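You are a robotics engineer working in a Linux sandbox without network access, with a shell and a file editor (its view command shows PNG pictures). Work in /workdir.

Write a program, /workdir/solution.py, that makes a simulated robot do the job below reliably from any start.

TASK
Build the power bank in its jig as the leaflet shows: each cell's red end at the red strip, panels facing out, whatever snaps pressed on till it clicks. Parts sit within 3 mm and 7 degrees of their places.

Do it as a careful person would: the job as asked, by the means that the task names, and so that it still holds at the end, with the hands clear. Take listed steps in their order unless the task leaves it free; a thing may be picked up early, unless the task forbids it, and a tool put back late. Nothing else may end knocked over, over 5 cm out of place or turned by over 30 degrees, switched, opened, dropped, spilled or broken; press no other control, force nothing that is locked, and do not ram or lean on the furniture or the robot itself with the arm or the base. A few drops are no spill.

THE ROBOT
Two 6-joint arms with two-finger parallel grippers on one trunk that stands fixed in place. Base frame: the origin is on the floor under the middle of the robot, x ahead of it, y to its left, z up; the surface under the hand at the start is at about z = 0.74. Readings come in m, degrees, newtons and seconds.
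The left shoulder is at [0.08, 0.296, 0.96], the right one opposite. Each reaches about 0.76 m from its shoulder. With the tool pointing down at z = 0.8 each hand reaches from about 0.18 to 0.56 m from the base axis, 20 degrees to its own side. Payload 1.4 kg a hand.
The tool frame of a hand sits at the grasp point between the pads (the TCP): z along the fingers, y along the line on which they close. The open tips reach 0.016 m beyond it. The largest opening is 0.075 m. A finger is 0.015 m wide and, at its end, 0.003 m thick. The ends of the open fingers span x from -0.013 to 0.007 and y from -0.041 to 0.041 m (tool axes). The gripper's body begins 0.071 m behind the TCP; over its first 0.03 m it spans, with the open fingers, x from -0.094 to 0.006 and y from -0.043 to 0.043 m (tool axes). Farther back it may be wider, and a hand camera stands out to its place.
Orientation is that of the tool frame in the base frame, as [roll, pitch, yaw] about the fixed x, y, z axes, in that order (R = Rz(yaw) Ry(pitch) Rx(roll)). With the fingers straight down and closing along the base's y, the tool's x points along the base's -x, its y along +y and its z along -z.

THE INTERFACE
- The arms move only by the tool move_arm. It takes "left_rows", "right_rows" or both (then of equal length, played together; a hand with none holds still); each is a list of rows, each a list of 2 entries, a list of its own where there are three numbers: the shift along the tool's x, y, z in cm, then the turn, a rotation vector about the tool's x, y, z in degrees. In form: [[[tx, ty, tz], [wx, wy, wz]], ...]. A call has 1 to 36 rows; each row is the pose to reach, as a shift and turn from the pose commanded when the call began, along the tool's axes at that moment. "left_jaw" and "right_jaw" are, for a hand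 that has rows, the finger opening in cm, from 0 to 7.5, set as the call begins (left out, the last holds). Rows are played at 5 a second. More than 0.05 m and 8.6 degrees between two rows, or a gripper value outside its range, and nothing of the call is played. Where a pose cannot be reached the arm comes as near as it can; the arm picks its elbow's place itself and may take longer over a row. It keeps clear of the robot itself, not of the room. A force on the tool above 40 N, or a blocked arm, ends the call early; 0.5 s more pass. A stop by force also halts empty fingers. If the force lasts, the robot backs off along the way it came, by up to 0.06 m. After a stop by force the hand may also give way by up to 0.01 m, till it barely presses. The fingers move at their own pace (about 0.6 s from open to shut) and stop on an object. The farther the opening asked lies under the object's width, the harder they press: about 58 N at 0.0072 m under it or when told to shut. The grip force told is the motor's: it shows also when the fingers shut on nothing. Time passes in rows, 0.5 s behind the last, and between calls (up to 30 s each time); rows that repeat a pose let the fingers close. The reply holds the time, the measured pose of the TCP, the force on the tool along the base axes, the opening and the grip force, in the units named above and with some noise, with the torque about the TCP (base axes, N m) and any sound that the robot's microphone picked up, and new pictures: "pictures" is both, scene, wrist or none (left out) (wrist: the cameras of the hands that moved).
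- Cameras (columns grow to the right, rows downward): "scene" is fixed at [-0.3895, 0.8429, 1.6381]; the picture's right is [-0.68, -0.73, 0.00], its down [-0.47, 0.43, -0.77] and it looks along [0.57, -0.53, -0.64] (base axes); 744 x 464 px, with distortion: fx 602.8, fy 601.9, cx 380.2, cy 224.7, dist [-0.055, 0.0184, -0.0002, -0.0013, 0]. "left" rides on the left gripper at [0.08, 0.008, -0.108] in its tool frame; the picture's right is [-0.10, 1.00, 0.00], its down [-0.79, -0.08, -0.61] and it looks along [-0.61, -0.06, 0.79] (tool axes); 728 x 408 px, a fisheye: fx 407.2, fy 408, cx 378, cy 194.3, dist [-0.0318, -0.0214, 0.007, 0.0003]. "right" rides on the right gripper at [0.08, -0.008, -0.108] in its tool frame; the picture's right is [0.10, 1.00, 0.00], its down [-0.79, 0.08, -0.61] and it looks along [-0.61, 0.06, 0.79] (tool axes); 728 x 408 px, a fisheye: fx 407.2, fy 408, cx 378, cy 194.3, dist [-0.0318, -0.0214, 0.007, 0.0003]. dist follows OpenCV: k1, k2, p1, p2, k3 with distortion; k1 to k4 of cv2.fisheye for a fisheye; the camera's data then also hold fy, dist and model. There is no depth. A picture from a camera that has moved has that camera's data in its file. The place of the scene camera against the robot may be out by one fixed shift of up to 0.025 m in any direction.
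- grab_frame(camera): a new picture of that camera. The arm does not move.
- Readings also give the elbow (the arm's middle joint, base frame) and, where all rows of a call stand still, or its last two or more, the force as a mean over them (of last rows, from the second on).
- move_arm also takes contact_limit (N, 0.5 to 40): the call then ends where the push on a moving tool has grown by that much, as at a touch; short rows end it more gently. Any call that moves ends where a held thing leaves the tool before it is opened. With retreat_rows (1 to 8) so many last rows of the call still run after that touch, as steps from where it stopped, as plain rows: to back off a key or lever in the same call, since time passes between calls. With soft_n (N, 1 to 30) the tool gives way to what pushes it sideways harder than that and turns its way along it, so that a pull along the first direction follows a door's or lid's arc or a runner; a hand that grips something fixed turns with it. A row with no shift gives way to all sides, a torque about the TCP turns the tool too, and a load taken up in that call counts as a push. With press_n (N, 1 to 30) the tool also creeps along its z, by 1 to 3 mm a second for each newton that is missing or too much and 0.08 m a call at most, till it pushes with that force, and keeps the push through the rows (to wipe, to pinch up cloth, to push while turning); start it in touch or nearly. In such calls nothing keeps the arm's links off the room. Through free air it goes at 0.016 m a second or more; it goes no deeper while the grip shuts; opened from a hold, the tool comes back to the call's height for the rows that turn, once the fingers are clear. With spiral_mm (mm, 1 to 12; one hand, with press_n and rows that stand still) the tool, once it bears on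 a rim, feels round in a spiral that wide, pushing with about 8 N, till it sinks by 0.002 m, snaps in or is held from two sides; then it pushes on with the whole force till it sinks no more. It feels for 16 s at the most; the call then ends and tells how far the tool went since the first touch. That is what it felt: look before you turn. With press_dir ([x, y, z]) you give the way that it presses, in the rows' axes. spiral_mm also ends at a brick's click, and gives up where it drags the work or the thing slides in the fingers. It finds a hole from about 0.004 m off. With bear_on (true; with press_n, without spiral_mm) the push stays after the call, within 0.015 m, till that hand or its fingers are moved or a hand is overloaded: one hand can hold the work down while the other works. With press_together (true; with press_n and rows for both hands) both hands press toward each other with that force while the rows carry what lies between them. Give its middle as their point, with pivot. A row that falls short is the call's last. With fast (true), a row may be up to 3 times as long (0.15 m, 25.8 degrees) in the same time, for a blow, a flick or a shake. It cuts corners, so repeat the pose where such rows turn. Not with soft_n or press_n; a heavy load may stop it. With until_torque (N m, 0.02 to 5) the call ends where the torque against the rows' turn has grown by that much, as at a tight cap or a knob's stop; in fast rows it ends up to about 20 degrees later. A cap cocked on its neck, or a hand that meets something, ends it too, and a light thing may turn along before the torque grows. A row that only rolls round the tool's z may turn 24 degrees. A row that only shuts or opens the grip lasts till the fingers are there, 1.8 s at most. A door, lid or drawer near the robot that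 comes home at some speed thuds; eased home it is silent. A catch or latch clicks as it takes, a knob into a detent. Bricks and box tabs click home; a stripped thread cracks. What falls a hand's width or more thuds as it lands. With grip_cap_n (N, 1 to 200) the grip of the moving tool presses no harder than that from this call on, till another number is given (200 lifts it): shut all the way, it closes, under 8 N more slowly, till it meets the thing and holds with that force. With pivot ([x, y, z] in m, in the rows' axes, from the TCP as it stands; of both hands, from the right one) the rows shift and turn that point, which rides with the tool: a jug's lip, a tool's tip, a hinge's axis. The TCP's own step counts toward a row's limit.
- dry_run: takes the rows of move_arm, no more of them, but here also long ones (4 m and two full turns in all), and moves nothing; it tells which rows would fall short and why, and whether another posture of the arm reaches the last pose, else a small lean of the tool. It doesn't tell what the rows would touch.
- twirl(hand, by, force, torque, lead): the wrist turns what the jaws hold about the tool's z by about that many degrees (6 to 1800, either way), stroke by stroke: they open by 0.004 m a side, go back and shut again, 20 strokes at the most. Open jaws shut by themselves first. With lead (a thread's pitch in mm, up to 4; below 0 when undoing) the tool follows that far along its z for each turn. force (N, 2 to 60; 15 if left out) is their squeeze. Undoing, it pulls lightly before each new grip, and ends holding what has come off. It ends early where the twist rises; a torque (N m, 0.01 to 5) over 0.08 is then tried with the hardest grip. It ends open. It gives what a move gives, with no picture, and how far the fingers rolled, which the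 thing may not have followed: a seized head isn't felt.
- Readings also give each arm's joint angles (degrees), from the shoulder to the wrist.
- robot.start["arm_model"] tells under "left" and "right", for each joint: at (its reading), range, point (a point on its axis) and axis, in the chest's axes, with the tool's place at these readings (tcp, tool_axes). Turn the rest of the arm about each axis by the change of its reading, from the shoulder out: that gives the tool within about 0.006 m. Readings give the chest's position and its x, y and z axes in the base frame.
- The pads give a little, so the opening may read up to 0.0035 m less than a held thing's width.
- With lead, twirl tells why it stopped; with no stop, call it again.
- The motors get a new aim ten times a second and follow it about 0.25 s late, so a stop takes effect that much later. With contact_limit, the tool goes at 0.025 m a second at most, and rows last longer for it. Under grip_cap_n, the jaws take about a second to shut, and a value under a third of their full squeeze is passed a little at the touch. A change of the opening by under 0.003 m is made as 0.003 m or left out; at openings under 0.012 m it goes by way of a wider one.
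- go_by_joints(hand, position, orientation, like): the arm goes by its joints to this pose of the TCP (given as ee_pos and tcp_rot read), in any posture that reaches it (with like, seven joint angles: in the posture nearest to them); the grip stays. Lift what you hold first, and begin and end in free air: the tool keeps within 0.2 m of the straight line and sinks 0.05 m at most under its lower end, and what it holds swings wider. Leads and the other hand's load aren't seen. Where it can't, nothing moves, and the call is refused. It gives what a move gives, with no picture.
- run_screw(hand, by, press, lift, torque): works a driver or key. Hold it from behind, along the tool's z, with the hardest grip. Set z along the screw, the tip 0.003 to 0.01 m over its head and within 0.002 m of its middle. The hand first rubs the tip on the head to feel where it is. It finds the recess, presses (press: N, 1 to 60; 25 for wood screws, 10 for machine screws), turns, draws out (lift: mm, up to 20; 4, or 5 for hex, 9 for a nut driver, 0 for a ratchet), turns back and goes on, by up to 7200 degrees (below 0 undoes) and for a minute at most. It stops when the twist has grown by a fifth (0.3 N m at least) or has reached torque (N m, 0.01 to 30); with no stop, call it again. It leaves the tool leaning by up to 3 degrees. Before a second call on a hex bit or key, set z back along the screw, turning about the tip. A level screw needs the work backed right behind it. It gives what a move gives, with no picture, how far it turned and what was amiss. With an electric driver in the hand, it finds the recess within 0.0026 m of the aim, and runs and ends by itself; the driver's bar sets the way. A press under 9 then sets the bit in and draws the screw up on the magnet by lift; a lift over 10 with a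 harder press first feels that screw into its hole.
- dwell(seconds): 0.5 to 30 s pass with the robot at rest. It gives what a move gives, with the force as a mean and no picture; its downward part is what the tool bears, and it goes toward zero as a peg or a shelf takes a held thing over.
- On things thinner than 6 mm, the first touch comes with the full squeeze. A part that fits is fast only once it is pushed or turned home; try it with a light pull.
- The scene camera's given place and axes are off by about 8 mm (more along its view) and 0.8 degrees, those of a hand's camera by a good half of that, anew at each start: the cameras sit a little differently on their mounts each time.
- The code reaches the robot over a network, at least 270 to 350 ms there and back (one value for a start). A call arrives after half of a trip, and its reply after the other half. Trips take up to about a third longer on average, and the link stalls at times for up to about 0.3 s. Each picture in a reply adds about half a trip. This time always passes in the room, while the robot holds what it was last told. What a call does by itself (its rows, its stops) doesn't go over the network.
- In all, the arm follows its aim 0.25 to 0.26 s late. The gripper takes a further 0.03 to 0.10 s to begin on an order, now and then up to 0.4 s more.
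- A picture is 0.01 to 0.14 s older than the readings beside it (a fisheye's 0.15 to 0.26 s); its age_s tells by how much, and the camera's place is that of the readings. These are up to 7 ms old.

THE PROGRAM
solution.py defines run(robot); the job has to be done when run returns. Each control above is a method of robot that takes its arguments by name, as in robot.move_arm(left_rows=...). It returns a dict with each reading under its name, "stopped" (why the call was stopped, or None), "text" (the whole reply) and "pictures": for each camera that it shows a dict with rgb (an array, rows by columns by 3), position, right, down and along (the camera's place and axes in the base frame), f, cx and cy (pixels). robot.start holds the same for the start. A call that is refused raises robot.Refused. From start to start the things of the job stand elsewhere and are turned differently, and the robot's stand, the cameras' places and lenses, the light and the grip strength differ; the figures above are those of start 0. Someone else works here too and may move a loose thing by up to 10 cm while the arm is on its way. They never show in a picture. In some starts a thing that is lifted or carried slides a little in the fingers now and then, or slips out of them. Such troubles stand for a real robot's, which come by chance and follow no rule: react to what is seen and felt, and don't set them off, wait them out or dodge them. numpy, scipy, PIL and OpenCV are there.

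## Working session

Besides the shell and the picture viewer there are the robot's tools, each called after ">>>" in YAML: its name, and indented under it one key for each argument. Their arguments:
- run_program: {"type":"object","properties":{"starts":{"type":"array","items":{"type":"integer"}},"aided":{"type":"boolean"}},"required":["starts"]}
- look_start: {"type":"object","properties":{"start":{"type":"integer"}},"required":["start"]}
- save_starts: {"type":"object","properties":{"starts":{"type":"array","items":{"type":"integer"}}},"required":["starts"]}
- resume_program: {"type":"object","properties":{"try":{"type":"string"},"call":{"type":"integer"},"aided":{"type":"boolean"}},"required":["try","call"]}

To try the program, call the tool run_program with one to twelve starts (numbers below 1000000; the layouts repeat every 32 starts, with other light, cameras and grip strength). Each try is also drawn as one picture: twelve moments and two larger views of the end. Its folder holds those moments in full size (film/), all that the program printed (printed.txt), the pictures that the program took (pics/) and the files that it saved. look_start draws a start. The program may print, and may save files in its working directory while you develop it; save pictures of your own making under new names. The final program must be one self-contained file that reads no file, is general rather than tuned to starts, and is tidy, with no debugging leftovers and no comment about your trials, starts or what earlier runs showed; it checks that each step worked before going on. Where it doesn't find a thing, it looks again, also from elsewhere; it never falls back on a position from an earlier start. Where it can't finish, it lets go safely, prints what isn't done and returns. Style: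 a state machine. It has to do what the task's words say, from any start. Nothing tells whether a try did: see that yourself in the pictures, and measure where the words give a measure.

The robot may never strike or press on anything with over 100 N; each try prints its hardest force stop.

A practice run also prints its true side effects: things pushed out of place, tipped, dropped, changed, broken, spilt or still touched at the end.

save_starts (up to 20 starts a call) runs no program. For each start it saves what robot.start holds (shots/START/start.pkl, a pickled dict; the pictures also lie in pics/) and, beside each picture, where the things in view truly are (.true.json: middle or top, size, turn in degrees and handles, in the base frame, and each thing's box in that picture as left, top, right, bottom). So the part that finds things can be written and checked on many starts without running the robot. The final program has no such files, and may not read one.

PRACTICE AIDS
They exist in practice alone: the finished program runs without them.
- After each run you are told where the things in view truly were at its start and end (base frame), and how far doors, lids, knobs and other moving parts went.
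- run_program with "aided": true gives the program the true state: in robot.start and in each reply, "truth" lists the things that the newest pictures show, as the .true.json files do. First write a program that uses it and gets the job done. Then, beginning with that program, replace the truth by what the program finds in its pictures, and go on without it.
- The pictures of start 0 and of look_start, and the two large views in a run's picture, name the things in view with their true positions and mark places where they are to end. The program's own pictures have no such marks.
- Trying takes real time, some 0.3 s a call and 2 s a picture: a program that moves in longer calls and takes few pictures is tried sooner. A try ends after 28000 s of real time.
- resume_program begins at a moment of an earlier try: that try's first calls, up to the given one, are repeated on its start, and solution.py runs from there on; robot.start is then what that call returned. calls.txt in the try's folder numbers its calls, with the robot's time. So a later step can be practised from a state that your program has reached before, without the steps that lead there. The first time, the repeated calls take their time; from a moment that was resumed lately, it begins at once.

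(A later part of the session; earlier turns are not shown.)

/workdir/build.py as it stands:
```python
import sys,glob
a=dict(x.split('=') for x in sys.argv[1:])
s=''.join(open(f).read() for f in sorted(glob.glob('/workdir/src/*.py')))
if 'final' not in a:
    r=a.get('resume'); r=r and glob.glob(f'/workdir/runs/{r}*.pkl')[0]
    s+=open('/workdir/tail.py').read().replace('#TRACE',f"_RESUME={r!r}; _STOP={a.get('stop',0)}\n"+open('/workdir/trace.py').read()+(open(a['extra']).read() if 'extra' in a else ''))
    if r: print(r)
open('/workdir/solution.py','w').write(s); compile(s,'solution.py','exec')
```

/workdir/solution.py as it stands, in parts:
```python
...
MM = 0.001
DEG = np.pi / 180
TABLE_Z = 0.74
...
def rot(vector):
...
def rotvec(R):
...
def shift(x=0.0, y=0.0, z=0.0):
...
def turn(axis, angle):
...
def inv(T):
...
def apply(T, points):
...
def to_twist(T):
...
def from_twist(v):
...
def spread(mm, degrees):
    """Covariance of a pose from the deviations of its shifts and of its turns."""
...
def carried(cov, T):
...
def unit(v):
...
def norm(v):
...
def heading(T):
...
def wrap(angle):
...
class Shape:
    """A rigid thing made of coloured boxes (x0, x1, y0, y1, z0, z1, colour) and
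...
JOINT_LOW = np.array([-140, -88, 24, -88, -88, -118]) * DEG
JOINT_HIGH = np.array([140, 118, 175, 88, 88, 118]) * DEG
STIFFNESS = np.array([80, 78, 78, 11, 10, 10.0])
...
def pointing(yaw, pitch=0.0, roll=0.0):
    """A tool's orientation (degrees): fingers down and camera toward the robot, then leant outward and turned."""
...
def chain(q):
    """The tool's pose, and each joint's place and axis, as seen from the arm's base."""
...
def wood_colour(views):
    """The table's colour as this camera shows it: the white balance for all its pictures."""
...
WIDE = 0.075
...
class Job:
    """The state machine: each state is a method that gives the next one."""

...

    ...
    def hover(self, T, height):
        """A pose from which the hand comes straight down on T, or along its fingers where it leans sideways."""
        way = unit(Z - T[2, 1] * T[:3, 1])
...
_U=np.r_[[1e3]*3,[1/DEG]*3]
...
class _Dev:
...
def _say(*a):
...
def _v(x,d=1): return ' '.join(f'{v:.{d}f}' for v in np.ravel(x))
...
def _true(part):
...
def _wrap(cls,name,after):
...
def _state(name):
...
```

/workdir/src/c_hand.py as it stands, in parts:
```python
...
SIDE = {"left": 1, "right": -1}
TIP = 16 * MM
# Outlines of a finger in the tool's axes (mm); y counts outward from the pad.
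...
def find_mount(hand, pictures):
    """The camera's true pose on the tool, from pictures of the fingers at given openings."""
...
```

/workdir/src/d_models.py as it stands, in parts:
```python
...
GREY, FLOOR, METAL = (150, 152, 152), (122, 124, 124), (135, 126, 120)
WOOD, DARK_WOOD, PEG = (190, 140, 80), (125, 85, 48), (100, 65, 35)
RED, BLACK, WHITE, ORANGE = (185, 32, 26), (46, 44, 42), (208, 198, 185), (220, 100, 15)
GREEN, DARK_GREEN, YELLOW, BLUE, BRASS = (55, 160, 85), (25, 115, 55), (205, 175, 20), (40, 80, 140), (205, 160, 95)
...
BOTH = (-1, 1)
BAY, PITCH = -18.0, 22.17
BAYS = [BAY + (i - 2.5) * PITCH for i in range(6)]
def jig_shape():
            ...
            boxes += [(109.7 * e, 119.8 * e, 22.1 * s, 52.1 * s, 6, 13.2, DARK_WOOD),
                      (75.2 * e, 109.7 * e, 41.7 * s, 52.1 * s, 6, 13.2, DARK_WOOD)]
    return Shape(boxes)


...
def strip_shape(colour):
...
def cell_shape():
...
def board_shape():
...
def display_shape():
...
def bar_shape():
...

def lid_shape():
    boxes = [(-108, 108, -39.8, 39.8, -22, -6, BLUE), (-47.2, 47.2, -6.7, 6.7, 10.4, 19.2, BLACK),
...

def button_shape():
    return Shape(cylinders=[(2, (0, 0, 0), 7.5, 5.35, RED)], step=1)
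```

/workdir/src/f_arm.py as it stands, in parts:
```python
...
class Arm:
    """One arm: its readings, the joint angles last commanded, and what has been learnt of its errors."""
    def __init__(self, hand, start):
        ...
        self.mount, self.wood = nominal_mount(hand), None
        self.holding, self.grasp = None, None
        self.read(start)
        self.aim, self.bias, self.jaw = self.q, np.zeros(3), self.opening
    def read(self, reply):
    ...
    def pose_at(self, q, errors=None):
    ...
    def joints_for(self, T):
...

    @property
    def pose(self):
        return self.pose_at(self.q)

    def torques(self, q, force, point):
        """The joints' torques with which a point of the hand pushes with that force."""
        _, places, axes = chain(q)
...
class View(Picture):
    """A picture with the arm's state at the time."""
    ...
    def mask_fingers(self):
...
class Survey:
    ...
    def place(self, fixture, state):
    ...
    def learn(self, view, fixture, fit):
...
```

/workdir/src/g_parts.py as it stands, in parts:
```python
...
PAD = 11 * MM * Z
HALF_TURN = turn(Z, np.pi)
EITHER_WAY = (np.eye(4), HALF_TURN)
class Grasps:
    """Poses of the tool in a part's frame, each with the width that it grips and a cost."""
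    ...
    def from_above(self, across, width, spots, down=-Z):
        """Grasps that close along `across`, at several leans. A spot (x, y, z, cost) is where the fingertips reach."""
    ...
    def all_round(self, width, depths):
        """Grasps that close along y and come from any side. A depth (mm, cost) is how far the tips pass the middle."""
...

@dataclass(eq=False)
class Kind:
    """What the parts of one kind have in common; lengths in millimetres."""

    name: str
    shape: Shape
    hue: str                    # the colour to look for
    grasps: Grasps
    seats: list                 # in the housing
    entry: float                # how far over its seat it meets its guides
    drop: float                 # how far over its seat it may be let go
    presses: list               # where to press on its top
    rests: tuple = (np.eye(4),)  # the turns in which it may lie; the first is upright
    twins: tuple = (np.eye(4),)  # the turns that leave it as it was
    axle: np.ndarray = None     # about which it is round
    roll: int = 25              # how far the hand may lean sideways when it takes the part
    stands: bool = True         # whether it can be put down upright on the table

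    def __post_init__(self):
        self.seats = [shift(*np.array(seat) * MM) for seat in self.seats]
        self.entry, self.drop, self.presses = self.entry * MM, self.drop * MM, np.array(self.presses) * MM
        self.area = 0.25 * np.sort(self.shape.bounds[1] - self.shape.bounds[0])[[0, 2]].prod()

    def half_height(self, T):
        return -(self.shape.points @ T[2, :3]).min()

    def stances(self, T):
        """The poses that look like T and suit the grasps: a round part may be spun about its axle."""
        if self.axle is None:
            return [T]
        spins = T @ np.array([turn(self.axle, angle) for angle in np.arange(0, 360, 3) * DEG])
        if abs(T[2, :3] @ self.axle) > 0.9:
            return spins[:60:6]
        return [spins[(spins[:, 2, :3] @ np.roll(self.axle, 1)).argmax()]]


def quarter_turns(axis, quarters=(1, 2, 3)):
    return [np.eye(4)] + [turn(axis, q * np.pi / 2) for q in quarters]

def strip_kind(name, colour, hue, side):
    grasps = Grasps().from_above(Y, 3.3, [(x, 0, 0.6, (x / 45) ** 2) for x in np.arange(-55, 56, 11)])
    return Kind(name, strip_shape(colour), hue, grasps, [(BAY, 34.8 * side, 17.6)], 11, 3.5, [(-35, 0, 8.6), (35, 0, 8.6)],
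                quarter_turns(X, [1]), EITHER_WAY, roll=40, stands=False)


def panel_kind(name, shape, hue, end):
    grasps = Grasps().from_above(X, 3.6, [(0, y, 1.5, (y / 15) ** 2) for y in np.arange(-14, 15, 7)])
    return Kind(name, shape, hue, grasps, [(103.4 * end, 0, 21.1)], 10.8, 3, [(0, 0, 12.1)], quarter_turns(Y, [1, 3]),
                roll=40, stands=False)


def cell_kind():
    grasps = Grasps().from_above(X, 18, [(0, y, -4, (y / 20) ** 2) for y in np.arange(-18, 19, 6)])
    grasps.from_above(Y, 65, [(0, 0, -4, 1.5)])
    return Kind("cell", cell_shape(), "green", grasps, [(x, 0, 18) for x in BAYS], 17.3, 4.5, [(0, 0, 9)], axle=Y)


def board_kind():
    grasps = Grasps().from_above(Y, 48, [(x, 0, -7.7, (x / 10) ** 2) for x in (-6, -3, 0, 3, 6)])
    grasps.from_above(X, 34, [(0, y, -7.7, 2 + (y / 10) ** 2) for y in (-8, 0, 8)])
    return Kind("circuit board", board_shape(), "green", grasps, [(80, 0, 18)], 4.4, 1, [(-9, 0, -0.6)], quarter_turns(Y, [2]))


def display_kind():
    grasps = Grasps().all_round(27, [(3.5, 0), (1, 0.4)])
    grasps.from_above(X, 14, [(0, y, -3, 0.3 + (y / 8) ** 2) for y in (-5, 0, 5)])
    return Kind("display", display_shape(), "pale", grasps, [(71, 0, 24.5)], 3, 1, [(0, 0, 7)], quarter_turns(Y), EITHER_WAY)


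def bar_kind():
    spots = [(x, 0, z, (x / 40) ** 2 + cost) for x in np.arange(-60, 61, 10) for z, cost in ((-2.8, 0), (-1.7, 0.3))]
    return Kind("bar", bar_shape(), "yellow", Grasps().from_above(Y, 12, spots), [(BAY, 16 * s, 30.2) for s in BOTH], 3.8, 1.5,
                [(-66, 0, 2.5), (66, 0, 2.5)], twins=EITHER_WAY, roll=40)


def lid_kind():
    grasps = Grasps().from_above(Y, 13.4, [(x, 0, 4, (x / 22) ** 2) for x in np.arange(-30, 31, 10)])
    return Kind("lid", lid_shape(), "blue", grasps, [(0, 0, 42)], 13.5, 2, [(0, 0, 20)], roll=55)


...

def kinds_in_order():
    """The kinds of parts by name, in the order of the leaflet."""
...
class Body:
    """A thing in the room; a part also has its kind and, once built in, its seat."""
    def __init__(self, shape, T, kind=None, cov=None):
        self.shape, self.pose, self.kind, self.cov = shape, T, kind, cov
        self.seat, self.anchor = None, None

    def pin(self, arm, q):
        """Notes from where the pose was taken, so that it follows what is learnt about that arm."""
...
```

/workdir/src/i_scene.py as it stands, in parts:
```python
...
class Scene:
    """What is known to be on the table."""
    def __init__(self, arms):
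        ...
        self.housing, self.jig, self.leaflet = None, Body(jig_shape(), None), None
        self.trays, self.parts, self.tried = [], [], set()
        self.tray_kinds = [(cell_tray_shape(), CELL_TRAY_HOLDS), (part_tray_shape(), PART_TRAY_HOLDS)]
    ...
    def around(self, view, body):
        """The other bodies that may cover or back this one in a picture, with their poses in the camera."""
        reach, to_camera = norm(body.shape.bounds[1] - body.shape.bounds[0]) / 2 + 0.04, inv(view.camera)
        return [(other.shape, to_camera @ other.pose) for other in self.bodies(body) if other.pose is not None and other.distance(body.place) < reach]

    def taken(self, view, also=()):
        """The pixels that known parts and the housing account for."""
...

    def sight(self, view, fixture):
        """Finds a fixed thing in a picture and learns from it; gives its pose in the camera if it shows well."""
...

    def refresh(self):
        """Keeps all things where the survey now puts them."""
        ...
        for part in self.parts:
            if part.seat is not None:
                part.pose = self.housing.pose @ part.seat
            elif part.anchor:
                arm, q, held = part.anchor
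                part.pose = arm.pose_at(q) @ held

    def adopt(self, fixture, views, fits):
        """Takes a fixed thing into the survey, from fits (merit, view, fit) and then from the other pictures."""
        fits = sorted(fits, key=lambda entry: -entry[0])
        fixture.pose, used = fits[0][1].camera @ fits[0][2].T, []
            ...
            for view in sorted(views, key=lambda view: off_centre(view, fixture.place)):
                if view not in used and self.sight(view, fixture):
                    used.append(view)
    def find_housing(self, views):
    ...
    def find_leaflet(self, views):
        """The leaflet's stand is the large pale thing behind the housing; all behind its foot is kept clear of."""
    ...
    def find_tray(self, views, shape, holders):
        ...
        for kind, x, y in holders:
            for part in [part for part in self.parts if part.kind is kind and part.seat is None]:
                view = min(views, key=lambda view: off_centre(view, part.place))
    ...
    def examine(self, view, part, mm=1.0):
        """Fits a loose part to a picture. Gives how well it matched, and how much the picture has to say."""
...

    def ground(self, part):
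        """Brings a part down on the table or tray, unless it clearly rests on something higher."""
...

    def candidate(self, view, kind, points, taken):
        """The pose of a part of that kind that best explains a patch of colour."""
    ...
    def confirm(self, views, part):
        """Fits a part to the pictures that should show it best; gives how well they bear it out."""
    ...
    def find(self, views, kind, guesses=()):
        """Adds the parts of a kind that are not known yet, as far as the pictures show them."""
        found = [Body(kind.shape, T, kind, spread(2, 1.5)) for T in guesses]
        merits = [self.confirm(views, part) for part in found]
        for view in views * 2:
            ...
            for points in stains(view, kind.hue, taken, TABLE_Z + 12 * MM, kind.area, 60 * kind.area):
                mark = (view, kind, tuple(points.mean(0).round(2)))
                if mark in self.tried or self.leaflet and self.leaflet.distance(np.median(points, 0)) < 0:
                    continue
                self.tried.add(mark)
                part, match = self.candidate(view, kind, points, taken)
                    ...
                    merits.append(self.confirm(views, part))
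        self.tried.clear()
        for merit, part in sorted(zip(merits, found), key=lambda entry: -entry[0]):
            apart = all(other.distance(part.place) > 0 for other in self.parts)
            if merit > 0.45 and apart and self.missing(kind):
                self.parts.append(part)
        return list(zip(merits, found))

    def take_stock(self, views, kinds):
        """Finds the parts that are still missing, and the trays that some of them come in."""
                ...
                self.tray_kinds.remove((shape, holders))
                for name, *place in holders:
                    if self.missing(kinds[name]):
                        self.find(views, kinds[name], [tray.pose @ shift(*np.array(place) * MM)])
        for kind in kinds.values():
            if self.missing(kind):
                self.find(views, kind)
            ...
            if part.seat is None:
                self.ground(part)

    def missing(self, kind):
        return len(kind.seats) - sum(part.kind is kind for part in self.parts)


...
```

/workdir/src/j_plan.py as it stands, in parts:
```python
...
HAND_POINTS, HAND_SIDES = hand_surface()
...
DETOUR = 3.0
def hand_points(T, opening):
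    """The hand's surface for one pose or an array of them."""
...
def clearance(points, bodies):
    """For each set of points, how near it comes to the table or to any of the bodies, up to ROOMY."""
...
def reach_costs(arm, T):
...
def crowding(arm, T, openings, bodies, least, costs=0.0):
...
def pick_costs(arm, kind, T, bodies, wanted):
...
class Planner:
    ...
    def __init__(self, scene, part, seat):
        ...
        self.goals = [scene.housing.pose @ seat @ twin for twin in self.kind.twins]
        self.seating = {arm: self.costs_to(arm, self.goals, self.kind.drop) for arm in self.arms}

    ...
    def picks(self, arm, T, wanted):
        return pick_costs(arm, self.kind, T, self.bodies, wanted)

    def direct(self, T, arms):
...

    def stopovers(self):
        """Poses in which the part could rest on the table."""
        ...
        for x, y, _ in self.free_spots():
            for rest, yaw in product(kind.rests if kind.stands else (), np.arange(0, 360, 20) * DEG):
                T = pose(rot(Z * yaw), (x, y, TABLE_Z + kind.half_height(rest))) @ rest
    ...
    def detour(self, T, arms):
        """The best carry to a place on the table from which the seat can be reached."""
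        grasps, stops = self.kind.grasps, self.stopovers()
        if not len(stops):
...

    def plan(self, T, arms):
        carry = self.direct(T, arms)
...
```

```bash
cd /workdir; mkdir -p bak; cp -r src bak/src_016; python3 - <<'E'
import re
def sub(f,a,b,n=1):
    s=open(f).read(); assert s.count(a)>=1,(f,a); open(f,'w').write(s.replace(a,b) if n==0 else s.replace(a,b,n))
def cut(f,a,b,new):
    s=open(f).read(); i=s.index(a); j=s.index(b,i) if b else len(s); open(f,'w').write(s[:i]+new+s[j:])
f='src/d_models.py'
sub(f,'''                      (75.2 * e, 109.7 * e, 41.7 * s, 52.1 * s, 6, 13.2, DARK_WOOD)]
    return Shape(boxes)''','''                      (75.2 * e, 109.7 * e, 41.7 * s, 52.1 * s, 6, 13.2, DARK_WOOD)]
    tabs = [(119 * e, 145 * e, -11, 11, 0, 2, METAL) for e in BOTH]
    return Shape(boxes + tabs, [(2, (134 * e, 0, 4), 4.5, 2, METAL) for e in BOTH])''')
sub(f,'BAY, PITCH = -18.0, 22.17','BAY, PITCH, LID_SEAT = -18.0, 22.17, 41.4')
cut(f,'def lid_shape','def button_shape','''def lid_shape(z=0.0, beneath=()):
    boxes = [(-108, 108, -39.8, 39.8, -6.5, -3.5, BLUE), (-47.5, 47.5, -6.6, 6.6, 12.7, 21.4, BLACK),
             (62, 80, -16, 16, -3.5, -3.45, BLACK)]
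    for s in BOTH:
        boxes += [(37.3 * s, 47.7 * s, -5.5, 5.5, -3.5, 12.7, BLUE), (-108, 108, 26 * s, 39.8 * s, -21.5, -6.5, BLUE)]
    return Shape([(*box[:4], box[4] + z, box[5] + z, box[6]) for box in boxes] + list(beneath),
                 [(2, (-78.2, 0, z - 0.8), 2.45, 2.7, WHITE)])


def closed_shape():
    """The housing with its panels and its lid on."""
    return lid_shape(LID_SEAT, [(-108, 108, -40, 40, 6, 9, GREY), (-108, 108, 26, 40, 9, 19.9, GREY),
                                (-108, 108, -40, -26, 9, 19.9, GREY), (-105.2, 0, -30, 30, 9, 33.2, WHITE),
                                (0, 105.2, -30, 30, 9, 33.2, ORANGE)])


''')
sub(f,'(0, 0, 0), 7.5, 5.35, RED','(0, 0, 0), 7.35, 5.25, RED')

f='src/g_parts.py'
cut(f,'@dataclass(eq=False)\nclass Kind','    def half_height','''@dataclass
class Guides:
    """How a part goes into its seat; heights are over the seat, all in millimetres."""

    entry: float                # where it meets the highest rim
    ledge: float                # the lowest rim on which it may hang
    home: float                 # where it is let go, or comes to rest before it snaps
    play: tuple                 # along x and y
    snap: str = ""              # "held" or "tapped": whether it is pressed on before or after it is let go

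    def __post_init__(self):
        self.entry, self.ledge, self.home = self.entry * MM, self.ledge * MM, self.home * MM
        self.play = np.array(self.play) * MM


@dataclass(eq=False)
class Kind:
    """What the parts of one kind have in common."""

    name: str
    shape: Shape
    hue: str                    # the colour to look for
    grasps: Grasps
    seats: list                 # in the housing (mm)
    guides: Guides
    rests: tuple = (np.eye(4),)  # the turns in which it may lie; the first is upright
    twins: tuple = (np.eye(4),)  # the turns that leave it as it was
    axle: np.ndarray = None     # about which it is round
    roll: int = 25              # how far the hand may lean sideways when it takes the part
    stands: bool = True         # whether it can be put down upright on the table

    def __post_init__(self):
        self.seats = [shift(*np.array(seat) * MM) for seat in self.seats]
        self.size = self.shape.bounds[1] - self.shape.bounds[0]
        self.area = 0.25 * self.size.min() * self.size.max()

''')
cut(f,'def strip_kind','def kinds_in_order','''def strip_kind(name, colour, hue, side):
    grasps = Grasps().from_above(Y, 3.3, [(x, 0, 0.6, (x / 45) ** 2) for x in np.arange(-55, 56, 11)])
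    return Kind(name, strip_shape(colour), hue, grasps, [(BAY, 34.8 * side, 17.6)], Guides(11, 8.5, 3.5, (0.7, 0.55)),
                quarter_turns(X, [1]), EITHER_WAY, roll=40, stands=False)


def panel_kind(name, shape, hue, end):
    grasps = Grasps().from_above(X, 3.6, [(0, y, 1.5, (y / 15) ** 2) for y in np.arange(-14, 15, 7)])
    return Kind(name, shape, hue, grasps, [(103.4 * end, 0, 21.1)], Guides(10.8, 10.5, 2, (0.8, 0.7)),
                quarter_turns(Y, [1, 3]), roll=40, stands=False)


def cell_kind():
    grasps = Grasps().from_above(X, 18, [(0, y, -4, (y / 20) ** 2) for y in np.arange(-18, 19, 6)])
    grasps.from_above(Y, 65, [(0, 0, -4, 1.5)])
    return Kind("cell", cell_shape(), "green", grasps, [(x, 0, 18) for x in BAYS], Guides(17.3, 11, 4.5, (2, 0.9), "tapped"),
                axle=Y)


def board_kind():
    grasps = Grasps().from_above(Y, 33.4, [(x, 0, -2.4, ((x - 9) / 6) ** 2) for x in (7, 9, 11)])
    grasps.from_above(Y, 48, [(x, 0, -6, 1.5 + (x / 10) ** 2) for x in (-6, 0, 6)])
    grasps.from_above(X, 34, [(0, y, -6, 2.5 + (y / 10) ** 2) for y in (-8, 0, 8)])
    return Kind("circuit board", board_shape(), "green", grasps, [(80, 0, 18)], Guides(4.3, 4.3, 1.5, (0.8, 0.8), "held"),
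                quarter_turns(Y, [2]))


def display_kind():
    grasps = Grasps().all_round(27, [(3.5, 0), (1, 0.4)])
    grasps.from_above(X, 14, [(0, y, -3, 0.3 + (y / 8) ** 2) for y in (-5, 0, 5)])
    return Kind("display", display_shape(), "pale", grasps, [(71, 0, 21.3)], Guides(3.2, 3.2, 1.5, (0.7, 0.7), "held"),
                quarter_turns(Y), EITHER_WAY)


def bar_kind():
    spots = [(x, 0, z, (x / 40) ** 2 + cost) for x in np.arange(-60, 61, 10) for z, cost in ((-2.8, 0), (-1.7, 0.3))]
    return Kind("bar", bar_shape(), "yellow", Grasps().from_above(Y, 12, spots), [(BAY, 16 * s, 30.2) for s in BOTH],
                Guides(3.8, 3.8, 1.5, (0.75, 0.75), "held"), twins=EITHER_WAY, roll=40)


def lid_kind():
    grasps = Grasps().from_above(Y, 14.5, [(x, 0, 6.3, (x / 22) ** 2) for x in np.arange(-30, 31, 10)])
    return Kind("lid", lid_shape(), "blue", grasps, [(0, 0, LID_SEAT)], Guides(13.5, 4.5, 1.5, (1.3, 1.3), "held"), roll=55)


def button_kind():
    grasps = Grasps().all_round(14.7, [(2.5, 0), (0.5, 0.4), (-1.5, 1)])
    return Kind("button", button_shape(), "red", grasps, [(-78.2, 0, 43.1)], Guides(5.4, 5.4, 1.5, (0.7, 0.7), "held"),
                quarter_turns(Y, [1]), [turn(Z, angle * DEG) for angle in range(0, 360, 20)], axle=Z)


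''')
sub(f,'self.seat, self.anchor = None, None','self.seat, self.anchor, self.shunned = None, None, []')

f='src/f_arm.py'
sub(f,'''        self.holding, self.grasp = None, None
''','''        self.holding, self.grasp, self.grasp_cov, self.adrift = None, None, None, False
''')
sub(f,'''    def torques(self''','''    @property
    def held(self):
        """The pose of the part in the hand."""
        return self.pose @ inv(self.grasp)

    def torques(self''')

f='src/i_scene.py'
sub(f,'self.trays, self.parts, self.tried = [], [], set()','self.trays, self.holders, self.parts = [], [], []')
sub(f,'''        return [(other.shape, to_camera @ other.pose) for other in self.bodies(body) if other.pose is not None and other.distance(body.place) < reach]
''','''        return [(other.shape, to_camera @ other.pose) for other in self.bodies(body)
                if other.pose is not None and other.distance(body.place) < reach]
''')
cut(f,'    def sight(','    def refresh','''    def loose(self, kind):
        return [part for part in self.parts if part.kind is kind and part.seat is None]

    def missing(self, kind):
        return len(kind.seats) - sum(part.kind is kind for part in self.parts)

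    def holder(self, part):
        """The pose of the tray's holder in which a part stands, if any."""
        for kind, tray, at in self.holders:
            offset = apply(inv(tray.pose @ at), part.place)
            if kind is part.kind and norm(offset[:2]) < 6 * MM and part.pose[2, 2] > 0.95:
                return tray.pose @ at

    def sight(self, view, fixture, least=0.27):
        """Finds a fixed thing in a picture and learns from it; gives its pose if it shows well."""
        prior, cov = self.survey.prior(view, fixture)
        if prior[2, 3] < 0.05 or norm(prior[:3, 3]) > 0.58:
            return None
        fit = fit_shape(view, fixture.shape, prior, cov, view.up, self.around(view, fixture))
        if fit.count < 80 or fit.score < max(least, 0.27 + 22 / fit.count) or fit.cost > 40:
            return None
        self.survey.learn(view, fixture, fit)
        self.refresh()
        return view.camera @ fit.T

    def sight_fixtures(self, view):
        for fixture in self.survey.fixtures:
            if fixture.distance(view.arm.pose_at(view.q)[:3, 3]) < 0.15:
                self.sight(view, fixture, 0.4)

    def build_in(self, part, seat):
        part.seat = seat
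        if part.kind.name == "lid":
            self.housing.shape = closed_shape()
            self.parts = [other for other in self.parts if other.seat is None]
        self.refresh()

''')
sub(f,'''            if part.seat is not None:
                part.pose = self.housing.pose @ part.seat
            elif part.anchor:
                arm, q, held = part.anchor
                part.pose = arm.pose_at(q) @ held
''','''            if part.seat is not None:
                part.pose = self.housing.pose @ part.seat
            elif part.anchor:
                arm, q, held = part.anchor
                part.pose = arm.pose_at(q) @ held
        for arm in self.survey.arms:
            if arm.holding:
                arm.holding.pose = arm.held
''')
sub(f,'if view not in used and self.sight(view, fixture):','if view not in used and self.sight(view, fixture, 0.47) is not None:')
sub(f,'for part in [part for part in self.parts if part.kind is kind and part.seat is None]:','for part in self.loose(kind):')
cut(f,'    def ground(','    def candidate','''    def reexamine(self, view, part):
        """Whether a picture shows the part about where it was; brings its pose up to date."""
        before = part.pose, part.cov, part.anchor
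        match = self.examine(view, part, 2.5)[0]
        if match < 0.6:
            rival = Body(part.shape, before[0], part.kind, before[1] + spread(6, 8))
            self.parts[self.parts.index(part)] = rival
            if self.examine(view, rival)[0] > max(match + 0.05, 0.45):
                part.pose, part.cov, part.anchor, match = rival.pose, rival.cov, rival.anchor, 1.0
            self.parts[self.parts.index(rival)] = part
        if match > 0.45:
            self.ground(part)
            self.parts = [other for other in self.parts if other is part or other.seat is not None or other.distance(part.place) > 0]
        return match > 0.45

    def ground(self, part):
        """Brings a part down on its holder, the tray or the table, unless it clearly rests on something higher."""
        lowest = apply(part.pose, part.shape.points[(part.shape.points @ part.pose[2, :3]).argmin()])
        holder, slope = self.holder(part), np.r_[part.pose[2, :3], np.zeros(3)]
        gap = lowest[2] - self.floor(lowest) if holder is None else part.place[2] - holder[2, 3]
        variance = slope @ part.cov @ slope + (1.2 * MM) ** 2
        if gap < 2.5 * np.sqrt(variance):
            part.pose = part.pose @ from_twist(-part.cov @ slope * gap / variance)
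        if holder is not None and len(part.kind.twins) == 1 and part.pose[:3, 0] @ holder[:3, 0] < 0:
            part.pose, part.cov = part.pose @ HALF_TURN, carried(part.cov, HALF_TURN)
        part.pin(*part.anchor[:2])

''')
sub(f,'merits = [self.confirm(views, part) for part in found]','merits, tried = [self.confirm(views, part) for part in found], set()')
sub(f,"mark = (view, kind, tuple(points.mean(0).round(2)))","mark = (view, tuple(points.mean(0).round(2)))")
sub(f,'self.tried.add','tried.add'); sub(f,'in self.tried or','in tried or'); sub(f,'        self.tried.clear()\n','')
sub(f,'''                self.parts.append(part)
        return list(zip(merits, found))
''','''                self.parts.append(part)
''')
sub(f,'''                for name, *place in holders:
                    if self.missing(kinds[name]):
                        self.find(views, kinds[name], [tray.pose @ shift(*np.array(place) * MM)])
''','''                for name, *place in holders:
                    self.holders.append((kinds[name], tray, shift(*np.array(place) * MM)))
                    if self.missing(kinds[name]):
                        self.find(views, kinds[name], [tray.pose @ self.holders[-1][2]])
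''')
sub(f,'''                self.ground(part)

    def missing(self, kind):
        return len(kind.seats) - sum(part.kind is kind for part in self.parts)
''','''                self.ground(part)
''')

f='src/j_plan.py'
sub(f,'self.costs_to(arm, self.goals, self.kind.drop)','self.costs_to(arm, self.goals, self.kind.guides.home)')
sub(f,'''        return pick_costs(arm, self.kind, T, self.bodies, wanted)
''','''        """As pick_costs, with a price on the grasps that are like one that has failed."""
        costs, poses, openings = pick_costs(arm, self.kind, T, self.bodies, wanted)
        grasps = self.kind.grasps.poses
        for index in [index for other, index in self.part.shunned if other is arm]:
            costs += 2.5 * np.exp(-4 * ((grasps - grasps[index]) ** 2).sum((1, 2)))
        return costs, poses, openings
''')
sub(f,'''    def stopovers(self):''','''    def stopovers(self, rests):''')
sub(f,'product(kind.rests if kind.stands else (), np.arange','product(rests, np.arange')
sub(f,'self.kind.grasps, self.stopovers()','self.kind.grasps, self.stopovers(self.kind.rests if self.kind.stands else ())')
sub(f,'''    def plan(self''','''    def aside(self, arm):
        """A place on the table for the part as it is held, if there is one."""
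        stops = self.stopovers([pose(arm.held[:3, :3])])
        if len(stops):
            costs = crowding(arm, stops @ arm.grasp, np.full(len(stops), arm.opening + 8 * MM), self.bodies, -4 * MM)
            if np.isfinite(costs.min()):
                return stops[costs.argmin()]

    def plan(self''')
open(f,'a').write('''

def vantage(scene, arms, point, distance=0.11):
    """An arm and a pose of its tool from which its camera looks at a point."""
    turns = list(product(range(-90, 91, 15), range(-20, 51, 10)))
    poses = np.array([pose(pointing(*angles), point) @ shift(0.3 * distance, 0, -distance) for angles in turns])
    costs = np.array([(yaw / 90) ** 2 + ((pitch - 10) / 25) ** 2 for yaw, pitch in turns])
    bodies = [scene.leaflet] * bool(scene.leaflet)
    costs = np.array([crowding(arm, poses, np.full(len(poses), WIDE), bodies, 4 * MM, costs) +
                      3 * max(0, -arm.side * point[1]) for arm in arms])
    arm, index = np.unravel_index(costs.argmin(), costs.shape)
    return (arms[arm], poses[index]) if np.isfinite(costs.min()) else (None, None)


def fingertips_on(arm, point):
    """A pose, near the present one, in which the shut fingertips touch a point; and the place of the touch on the tool."""
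    poses = np.array([pose(pointing(yaw, pitch)) for yaw in range(-120, 121, 10) for pitch in range(0, 41, 5)])
    tips = np.array([HAND_POINTS[(HAND_POINTS @ T[2, :3]).argmin()] * [1, 0, 1] if T[2, 2] > -0.999 else TIP * Z for T in poses])
    poses[:, :3, 3] = point - np.einsum("nij,nj->ni", poses[:, :3, :3], tips)
    change = ((poses - arm.pose)[:, :3, :3] ** 2).sum((1, 2))
    best = (reach_costs(arm, poses) + 5 * (1 + poses[:, 2, 2]) + 0.3 * change).argmin()
    return poses[best], tips[best]
''')
sub('src/c_hand.py','TIP = 16 * MM','TIP, WIDE = 16 * MM, 75 * MM')
E
cat > src/k_rig.py <<'E'


# ---------------------------------------------------------------- moving the arms

PRESSES = (20, 27, 33)      # newtons, one after the other till the click


class Halted(Exception):
    """A move ended early."""


def between(A, B, count):
    """Poses along the straight way from A to B, ending with B."""
    turning = rotvec(A[:3, :3].T @ B[:3, :3])
    return [pose(A[:3, :3] @ rot(turning * s), A[:3, 3] + s * (B[:3, 3] - A[:3, 3])) for s in np.arange(1, count + 1) / count]


def strides(A, B, step):
    """How many rows the way from A to B takes."""
    twist = to_twist(inv(A) @ B)
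    return int(max(norm(twist[:3]) / step, norm(twist[3:]) / (7 * DEG))) + 1


class Rig:
    """The robot's controls, in terms of paths of joint angles."""

    def __init__(self, robot):
        self.robot, self.arms, self.clicks = robot, [Arm(hand, robot.start) for hand in SIDE], 0

    def call(self, control, **arguments):
        try:
            reply = getattr(self.robot, control)(**arguments)
        except self.robot.Refused as reason:
            raise Halted(reason) from None
        for arm in self.arms:
            arm.read(reply)
        self.clicks += any(word in str(reply.get("heard")) for word in ("click", "snap"))
        return reply

    def jump(self, arm, q):
        """Goes by the joints; afterwards the commanded pose is known exactly."""
        T = arm.base @ chain(q)[0]
        angles = Rotation.from_matrix(T[:3, :3]).as_euler("xyz", degrees=True)
        self.call("go_by_joints", hand=arm.hand, position=T[:3, 3].tolist(), orientation=angles.tolist(),
                  like=(np.insert(q, 2, 0) / DEG).tolist())
        arm.aim, arm.adrift = q, False

    def play(self, arm, path, jaw=None, look=False):
        """Moves through the joint angles of a path; with look, gives the hand's picture at its end."""
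        steps = [arm.aim]
        for q in np.clip(path, JOINT_LOW, JOINT_HIGH):
            count = max(strides(chain(steps[-1])[0], chain(q)[0], 0.04), int(np.abs(q - steps[-1]).max() / (10 * DEG)) + 1)
            steps += list(np.linspace(steps[-1], q, count + 1)[1:])
        options = {} if jaw is None else {arm.hand + "_jaw": 100 * min(max(jaw, 0.0), WIDE)}
        for first in range(1, len(steps), 36):
            origin, part = inv(chain(arm.aim)[0]), steps[first:first + 36]
            twists = [to_twist(origin @ chain(q)[0]) for q in part]
            options[arm.hand + "_rows"] = [[(t[:3] * 100).tolist(), (t[3:] / DEG).tolist()] for t in twists]
            reply = self.call("move_arm", pictures="wrist" if look and first + 36 >= len(steps) else "none", **options)
            options, arm.aim = {}, part[-1]
            if reply["stopped"] or any("out of reach" in key for key in reply):
                arm.aim, arm.adrift = arm.q, True
                raise Halted(reply["stopped"] or "a pose is out of reach")
        return View(arm, reply["pictures"][arm.hand]).mask_fingers() if look else None

    def look(self, arm):
        return self.play(arm, [arm.aim], look=True)

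    def grip(self, arm, jaw):
        self.play(arm, [arm.aim], jaw)

    def relax(self, arm):
        """Takes all strain out of the arm, so that it stays where it is when it lets go."""
        self.play(arm, [arm.q])

    def line(self, arm, T, step=0.02):
        """The path straight from the commanded pose to T."""
        start = arm.pose_at(arm.aim)
        return [arm.joints_for(A) for A in between(start, T, strides(start, T, step))]

    def raised(self, arm, q, floor):
        """Joint angles at which the hand and what it holds are lifted clear of the floor."""
        T = arm.pose_at(q)
        lowest = hand_points(T, arm.opening)[:, 2].min()
        if arm.holding:
            lowest = min(lowest, apply(T @ inv(arm.grasp), arm.holding.shape.corners)[:, 2].min())
        return arm.joints_for(shift(z=floor - lowest) @ T).clip(JOINT_LOW, JOINT_HIGH) if lowest < floor else q

    def route(self, arm, T, floor):
        """The path that rises clear of the floor, crosses over by the joints and comes down to T."""
        end = arm.joints_for(T)
        up, over = self.raised(arm, arm.aim, floor), self.raised(arm, end, floor)
        across = np.linspace(up, over, strides(chain(up)[0], chain(over)[0], 0.03) + 1)[1:]
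        down = between(arm.pose_at(over), T, strides(arm.pose_at(over), T, 0.015))
        return (self.line(arm, arm.pose_at(up)) + [self.raised(arm, q, floor) for q in across] +
                [arm.joints_for(A) for A in down])

    def settle(self, arm, T, point, across, upright, tries, step=3 * MM):
        """Goes straight to T, then makes up for friction till a point of the tool is within the given distances."""
        path = self.line(arm, shift(*arm.bias) @ T, step)
        for _ in range(tries):
            self.play(arm, path)
            miss = apply(T, point) - apply(arm.pose, point)
            arm.bias = (arm.bias + 0.8 * miss).clip(-8 * MM, 8 * MM)
            if (np.abs(miss) < [across, across, upright]).all():
                break
            path = [arm.joints_for(shift(*arm.bias) @ T)]
        return miss

    def hop(self, arm, T, top, bottom):
        """Lifts the command to a height over T, moves it across, and lowers it gently to another height."""
        start, T = arm.pose_at(arm.aim), shift(*arm.bias[:2]) @ T
        lift = T[2, 3] + top - start[2, 3]
        poses = [shift(z=lift * s) @ start for s in (0.6, 1, 1)] if lift > 5 * MM else []
        poses += [shift(z=z) @ T for z in np.linspace(top, bottom, int((top - bottom) / (3 * MM)) + 2)]
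        self.play(arm, [arm.joints_for(A) for A in poses])

    def press(self, arm, point):
        """Presses down with a point of the tool, harder each time; gives whether something clicked."""
        rest, point, clicks = arm.q, apply(arm.pose, point), self.clicks
        for force in PRESSES:
            strain = arm.torques(rest, -force * Z, point) / STIFFNESS
            try:
                self.play(arm, [rest + s * strain for s in (0.25, 0.45, 0.6, 0.75, 0.88, 1, 1, 1, 0.7, 0.4, 0.2, 0.1)])
            except Halted:
                break
            if self.clicks > clicks:
                break
        return self.clicks > clicks


class Hunch:
    """Where a seat may truly lie against where it was seen (x, y, z, turn), from the heights at which the part has landed."""

    def __init__(self, kind, ray, blur):
        self.kind, self.rng = kind, np.random.default_rng(0)
        draws = self.rng.normal(size=(5000, 5)) * self.rng.choice([1, 2.2], (5000, 1), p=[0.75, 0.25])
        self.offsets = draws[:, :4] * [blur, blur, 0.7 * MM, 0.2 * DEG] + draws[:, 4:] * np.r_[ray * 1.3 * MM, 0]
        self.weights = np.full(len(draws), 1 / len(draws))

    def fits(self, landings, softness=0.1 * MM):
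        """For each landing and each offset, the chance that the part goes in."""
        miss = np.abs(landings[..., None, :] - self.offsets)
        room = self.kind.guides.play - miss[..., :2] - miss[..., 3:] * self.kind.size[1::-1] / 2
        return (0.5 + 0.5 * np.tanh(room / (2 * softness))).prod(-1)

    def best(self):
        trials = np.vstack([self.rng.choice(self.offsets, 80, p=self.weights), self.weights @ self.offsets])
        return trials[(self.fits(trials, 0.3 * MM) @ self.weights).argmax()]

    def weigh(self, likelihood):
        self.weights = self.weights * likelihood / (self.weights @ likelihood)

    def landed(self, landing):
        """Learns from a landing; gives the chance that the part is in its guides."""
        guides, fits, height = self.kind.guides, self.fits(landing), landing[2] - self.offsets[:, 2]
        inside = np.exp(-0.5 * (np.maximum(height - max(guides.home, guides.ledge - 4 * MM), 0) / (0.6 * MM)) ** 2)
        hung = np.exp(-0.5 * ((height - height.clip(guides.ledge, guides.entry)) / (0.6 * MM)) ** 2)
        hit, miss = (fits + 0.01) * inside, (1.05 - fits) * hung + 0.002
        chance = self.weights @ hit / (self.weights @ (hit + miss))
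        self.weigh(hit + miss)
        return chance

    def refused(self, landing):
        """Learns that the part did not snap where it had landed."""
        self.weigh(1.1 - self.fits(landing))
E
cat > src/m_job.py <<'E'


# ---------------------------------------------------------------- the job

# Where each hand looks from: x, distance from the middle line, z, turn outward, lean, opening.
LOOKOUTS = [(0.27, 0.39, 0.97, 24, -5, WIDE), (0.24, 0.26, 0.95, -10, -20, 0.045), (0.36, 0.18, 0.97, -10, -3, 0),
            (0.44, 0.18, 0.93, -3, 25, 0), (0.40, 0.50, 0.95, -20, 8, 0)]
SEARCH_GRID = [np.array([x, y, TABLE_Z]) for x in (0.27, 0.44, 0.61) for y in np.arange(-0.54, 0.64, 0.195)]
MOST_SETBACKS = 10          # with any one part
HOPS = 5                    # between two looks at the seat


def lookout(arm, x, y, z, yaw, pitch):
    return pose(pointing(yaw * arm.side, pitch), (x, y * arm.side, z))


def parking(arm):
    return lookout(arm, 0.22, 0.52, 0.97, 35, 0)


def hover(T, height):
    """A pose from which the hand comes straight down on T, or along its fingers where it leans sideways."""
    return shift(*unit(Z - T[2, 1] * T[:3, 1]) * height) @ T


class Job:
    """The state machine: each state is a method that gives the next one."""

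    def __init__(self, robot):
        self.rig, self.kinds = Rig(robot), kinds_in_order()
        self.scene = Scene(self.rig.arms)
        self.todo = [(kind, seat) for kind in self.kinds.values() for seat in kind.seats]
        self.active = self.part = self.carry = self.last_seen = None
        self.frame = self.goal = self.hunch = None
        self.setbacks = self.rounds = 0

    def run(self, state):
        while state:
            try:
                state = state()
            except Halted:
                state = self.setback(self.recover)

    # ------------------------------------------------------------ helpers

    @property
    def kind(self):
        return self.todo[0][0]

    @property
    def seat(self):
        return self.todo[0][1]

    @property
    def arm(self):
        return self.carry.arm

    @property
    def floor(self):
        """The height above which the hands may move freely."""
        held = [arm.holding for arm in self.rig.arms]
        tops = [apply(body.pose, body.shape.corners)[:, 2].max() for body in self.scene.bodies() if body not in held]
        return max(tops + [TABLE_Z + 45 * MM]) + 15 * MM

    def setback(self, state):
        """Goes on with that state, unless too much has gone wrong with this part."""
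        self.setbacks += 1
        if self.setbacks <= MOST_SETBACKS:
            return state
        return self.give_up if self.setbacks <= MOST_SETBACKS + 3 else self.report

    def planner(self, part):
        return Planner(self.scene, part, self.seat)

    def shun(self):
        """Makes the present grasp less likely to be chosen again."""
        self.part.shunned.append((self.arm, self.carry.index))

    def lose(self):
        """Forgets a part that is not where it was thought to be."""
        self.last_seen = self.part.place
        self.scene.parts.remove(self.part)
        self.part = None
        return self.setback(self.search)

    def travel(self, arm, T, jaw=None, look=False, margin=0.0):
        """Takes one hand to T, over all things, while the other keeps out of its way."""
        if self.active not in (None, arm):
            self.park()
        self.active, arm.bias = arm, np.zeros(3)
        if arm.adrift:
            self.rig.play(arm, self.rig.line(arm, arm.pose_at(self.rig.raised(arm, arm.aim, self.floor)), 0.01))
            self.rig.jump(arm, arm.aim)
        path = self.rig.route(arm, T, self.floor + margin)
        return self.rig.play(arm, path + path[-1:] * 2, jaw, look)

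    def park(self):
        if self.active:
            self.travel(self.active, parking(self.active), margin=0.03)
        self.active = None

    def look_at(self, point, distance=0.11):
        """A picture of that point, if a hand can get there."""
        arm, T = vantage(self.scene, self.rig.arms, point, distance)
        if arm:
            view = self.travel(arm, T, WIDE, True)
            self.scene.sight_fixtures(view)
            return view

    def gripping(self, arm):
        """Whether the fingers are as far apart as the grasp should keep them."""
        width = self.kind.grasps.widths[self.carry.index]
        return abs(arm.opening - (width - 1.0 * MM)) < 1.2 * MM + 0.05 * width

    def measure(self, view):
        """Fits the held part and the housing to one picture; gives whether the housing showed."""
        arm, part, scene = view.arm, self.part, self.scene
        part.pose = arm.held
        prior, others = inv(arm.grasp @ arm.mount), scene.around(view, part)
        fit = fit_shape(view, part.shape, prior, arm.grasp_cov, view.up, others)
        if fit.score < 0.5:
            slid = fit_shape(view, part.shape, prior, carried(spread([5, 0.5, 5], [1, 10, 1]), arm.grasp), view.up, others)
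            fit = slid if slid.merit > fit.merit + 0.1 else fit
        if fit.score > 0.15:
            arm.grasp = inv(arm.mount @ fit.T)
        part.pose = arm.held
        frame = scene.sight(view, scene.housing)
        if frame is not None:
            self.frame = frame
        return frame is not None

    def tool_at(self, offset=(0, 0, 0, 0)):
        """The tool's pose that holds the part in its seat, moved by an offset (x, y, z, turn) in the housing's axes."""
        seat = shift(*self.goal[:3, 3] + offset[:3]) @ turn(Z, offset[3]) @ pose(self.goal[:3, :3])
        return self.frame @ seat @ self.arm.grasp

    def landing(self):
        """By how much the foot of the held part is off its seat (x, y, z, turn), in the housing's axes."""
        held, foot = inv(self.frame) @ self.arm.held, self.kind.shape.bounds[0] * Z
        return np.r_[apply(held, foot) - apply(self.goal, foot), wrap(heading(held) - heading(self.goal))]

    def let_go(self):
        """Opens the fingers as far as there is room, and lifts them clear."""
        rig, arm = self.rig, self.active
        rig.relax(arm)
        shut = arm.opening
        jaws = shut + np.array([12, 9, 6.5, 4.8, 3.6]) * MM
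        room = clearance(hand_points(np.tile(arm.pose, (len(jaws), 1, 1)), jaws), self.scene.bodies(arm.holding))
        jaw = jaws[(room >= min(room[-1] - 0.1 * MM, 1.5 * MM)).argmax()]
        for extra in 0, 3 * MM:
            rig.grip(arm, jaw + extra)
            if arm.opening > shut + 2 * MM:
                break
        arm.holding = None
        rig.play(arm, rig.line(arm, hover(arm.pose, 22 * MM), 5 * MM))

    def note_released(self, T):
        self.part.pose, self.part.cov = T, spread(2, 4)
        self.part.pin(self.arm, self.arm.q)

    # ------------------------------------------------------------ states

    def overview(self):
        """Both hands look over the table; their cameras are gauged on the fingers, and all things are found."""
        rig, scene, views = self.rig, self.scene, []
        for arm in sorted(rig.arms, key=lambda arm: -abs(arm.pose[1, 3])):
            rig.jump(arm, arm.joints_for(parking(arm)))
        for arm in rig.arms:
            own = []
            for *spot, jaw in LOOKOUTS:
                path = rig.line(arm, shift(x=-0.01 * self.setbacks) @ lookout(arm, *spot), 0.035)
                own.append(rig.play(arm, path + path[-1:] * 2, jaw, True))
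                own[-1].hidden[:] = 0
            rig.play(arm, rig.line(arm, parking(arm), 0.035))
            arm.mount = find_mount(arm.hand, [(view, view.opening) for view in own[:2]])[0]
            arm.wood = wood_colour([view.mask_fingers() for view in own])
            views += own
        scene.find_housing(views)
        if not scene.housing:
            return self.setback(self.overview)
        scene.find_leaflet(views)
        scene.take_stock(views, self.kinds)
        return self.choose

    def choose(self):
        """Picks the part, the hand and the grasp for the leaflet's next step."""
        if not self.todo:
            return self.finish
        planners, arms = [self.planner(part) for part in self.scene.loose(self.kind)], self.rig.arms
        if not planners:
            return self.setback(self.search)
        carries = [planner.direct(planner.part.pose, arms) for planner in planners]
        if cheapest(carries).cost > DETOUR + 1:
            carries = [planner.plan(planner.part.pose, arms) for planner in planners]
        self.carry = cheapest(carries)
        self.part = planners[carries.index(self.carry)].part
        return self.inspect if np.isfinite(self.carry.cost) else self.lose()

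    def search(self):
        """Looks for a part of the next kind: where one was last seen, round that place, then all over the table."""
        scene, views = self.scene, []
        centre = scene.housing.place if self.last_seen is None else np.r_[self.last_seen[:2], TABLE_Z]
        near = [centre + 0.07 * way for way in (0 * X, -X, Y, X, -Y)] if self.last_seen is not None else []
        known = len(scene.loose(self.kind))
        for point in near + sorted(SEARCH_GRID, key=lambda point: norm(point - centre)):
            view = self.look_at(point, 0.12 + 0.01 * (self.setbacks % 3))
            if view:
                views = views[-2:] + [view]
                scene.find(views, self.kind)
            if len(scene.loose(self.kind)) > known:
                scene.ground(scene.parts[-1])
                break
        return self.choose

    def inspect(self):
        """Looks at the part from just above, and plans the grasp anew on what it sees."""
        part, scene = self.part, self.scene
        for _ in range(3):
            arm, planned = self.arm, self.carry.pick
            view = self.travel(arm, hover(planned, 35 * MM + 0.25 * part.kind.size.max()), WIDE, True)
            scene.sight_fixtures(view)
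            if not scene.reexamine(view, part):
                view = self.look_at(part.place)
                if not (view and scene.reexamine(view, part)):
                    return self.lose()
            for other in scene.parts:
                if other is not part and other.seat is None and other.distance(part.place) < 0.05:
                    scene.examine(view, other, 2)
            planner = self.planner(part)
            carry = planner.plan(part.pose, [arm])
            if carry.cost > self.carry.cost + 2:
                carry = planner.plan(part.pose, self.rig.arms)
            if not np.isfinite(carry.cost):
                return self.setback(self.choose)
            self.carry, moved = carry, to_twist(inv(planned) @ carry.pick)
            if carry.arm is arm and norm(moved[:3]) < 0.025 and norm(moved[3:]) < 22 * DEG:
                break
        return self.take

    def take(self):
        """Comes down over the part, shuts the fingers, makes sure that they hold it, and lifts it."""
        rig, arm, part, carry = self.rig, self.arm, self.part, self.carry
        self.travel(arm, hover(carry.pick, 26 * MM), carry.opening)
        rig.settle(arm, hover(carry.pick, 14 * MM), PAD, 1 * MM, 2.5 * MM, 3, 4 * MM)
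        rig.settle(arm, carry.pick, PAD, 0.8 * MM, 0.8 * MM, 5)
        miss = to_twist(inv(carry.pick) @ arm.pose)
        rig.grip(arm, 0)
        if not self.gripping(arm):
            rig.grip(arm, carry.opening)
            rig.play(arm, rig.line(arm, hover(arm.pose, 24 * MM), 5 * MM))
            self.shun()
            return self.setback(self.choose)
        arm.holding, part.anchor = part, None
        arm.grasp = part.kind.grasps.poses[carry.index] @ from_twist(miss * [1, 0, 1, 0, 1, 0])
        arm.grasp_cov = carried(spread([2, 0.5, 1.2], [0.7, 1.5, 0.7]), arm.grasp)
        rig.play(arm, rig.line(arm, hover(arm.pose, 24 * MM), 4 * MM))
        self.frame, self.goal = self.scene.housing.pose, inv(self.scene.housing.pose) @ carry.goal
        self.hunch, self.rounds = None, 0
        return self.bring if carry.final else self.put_down

    def put_down(self):
        """Lays the part on the table, to take it another way."""
        arm = self.arm
        tool = self.carry.goal @ arm.grasp
        self.travel(arm, shift(z=14 * MM) @ tool)
        self.rig.hop(arm, tool, 11 * MM, -7 * MM)
        self.note_released(arm.held)
        self.let_go()
        self.setbacks += 0.5
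        return self.choose

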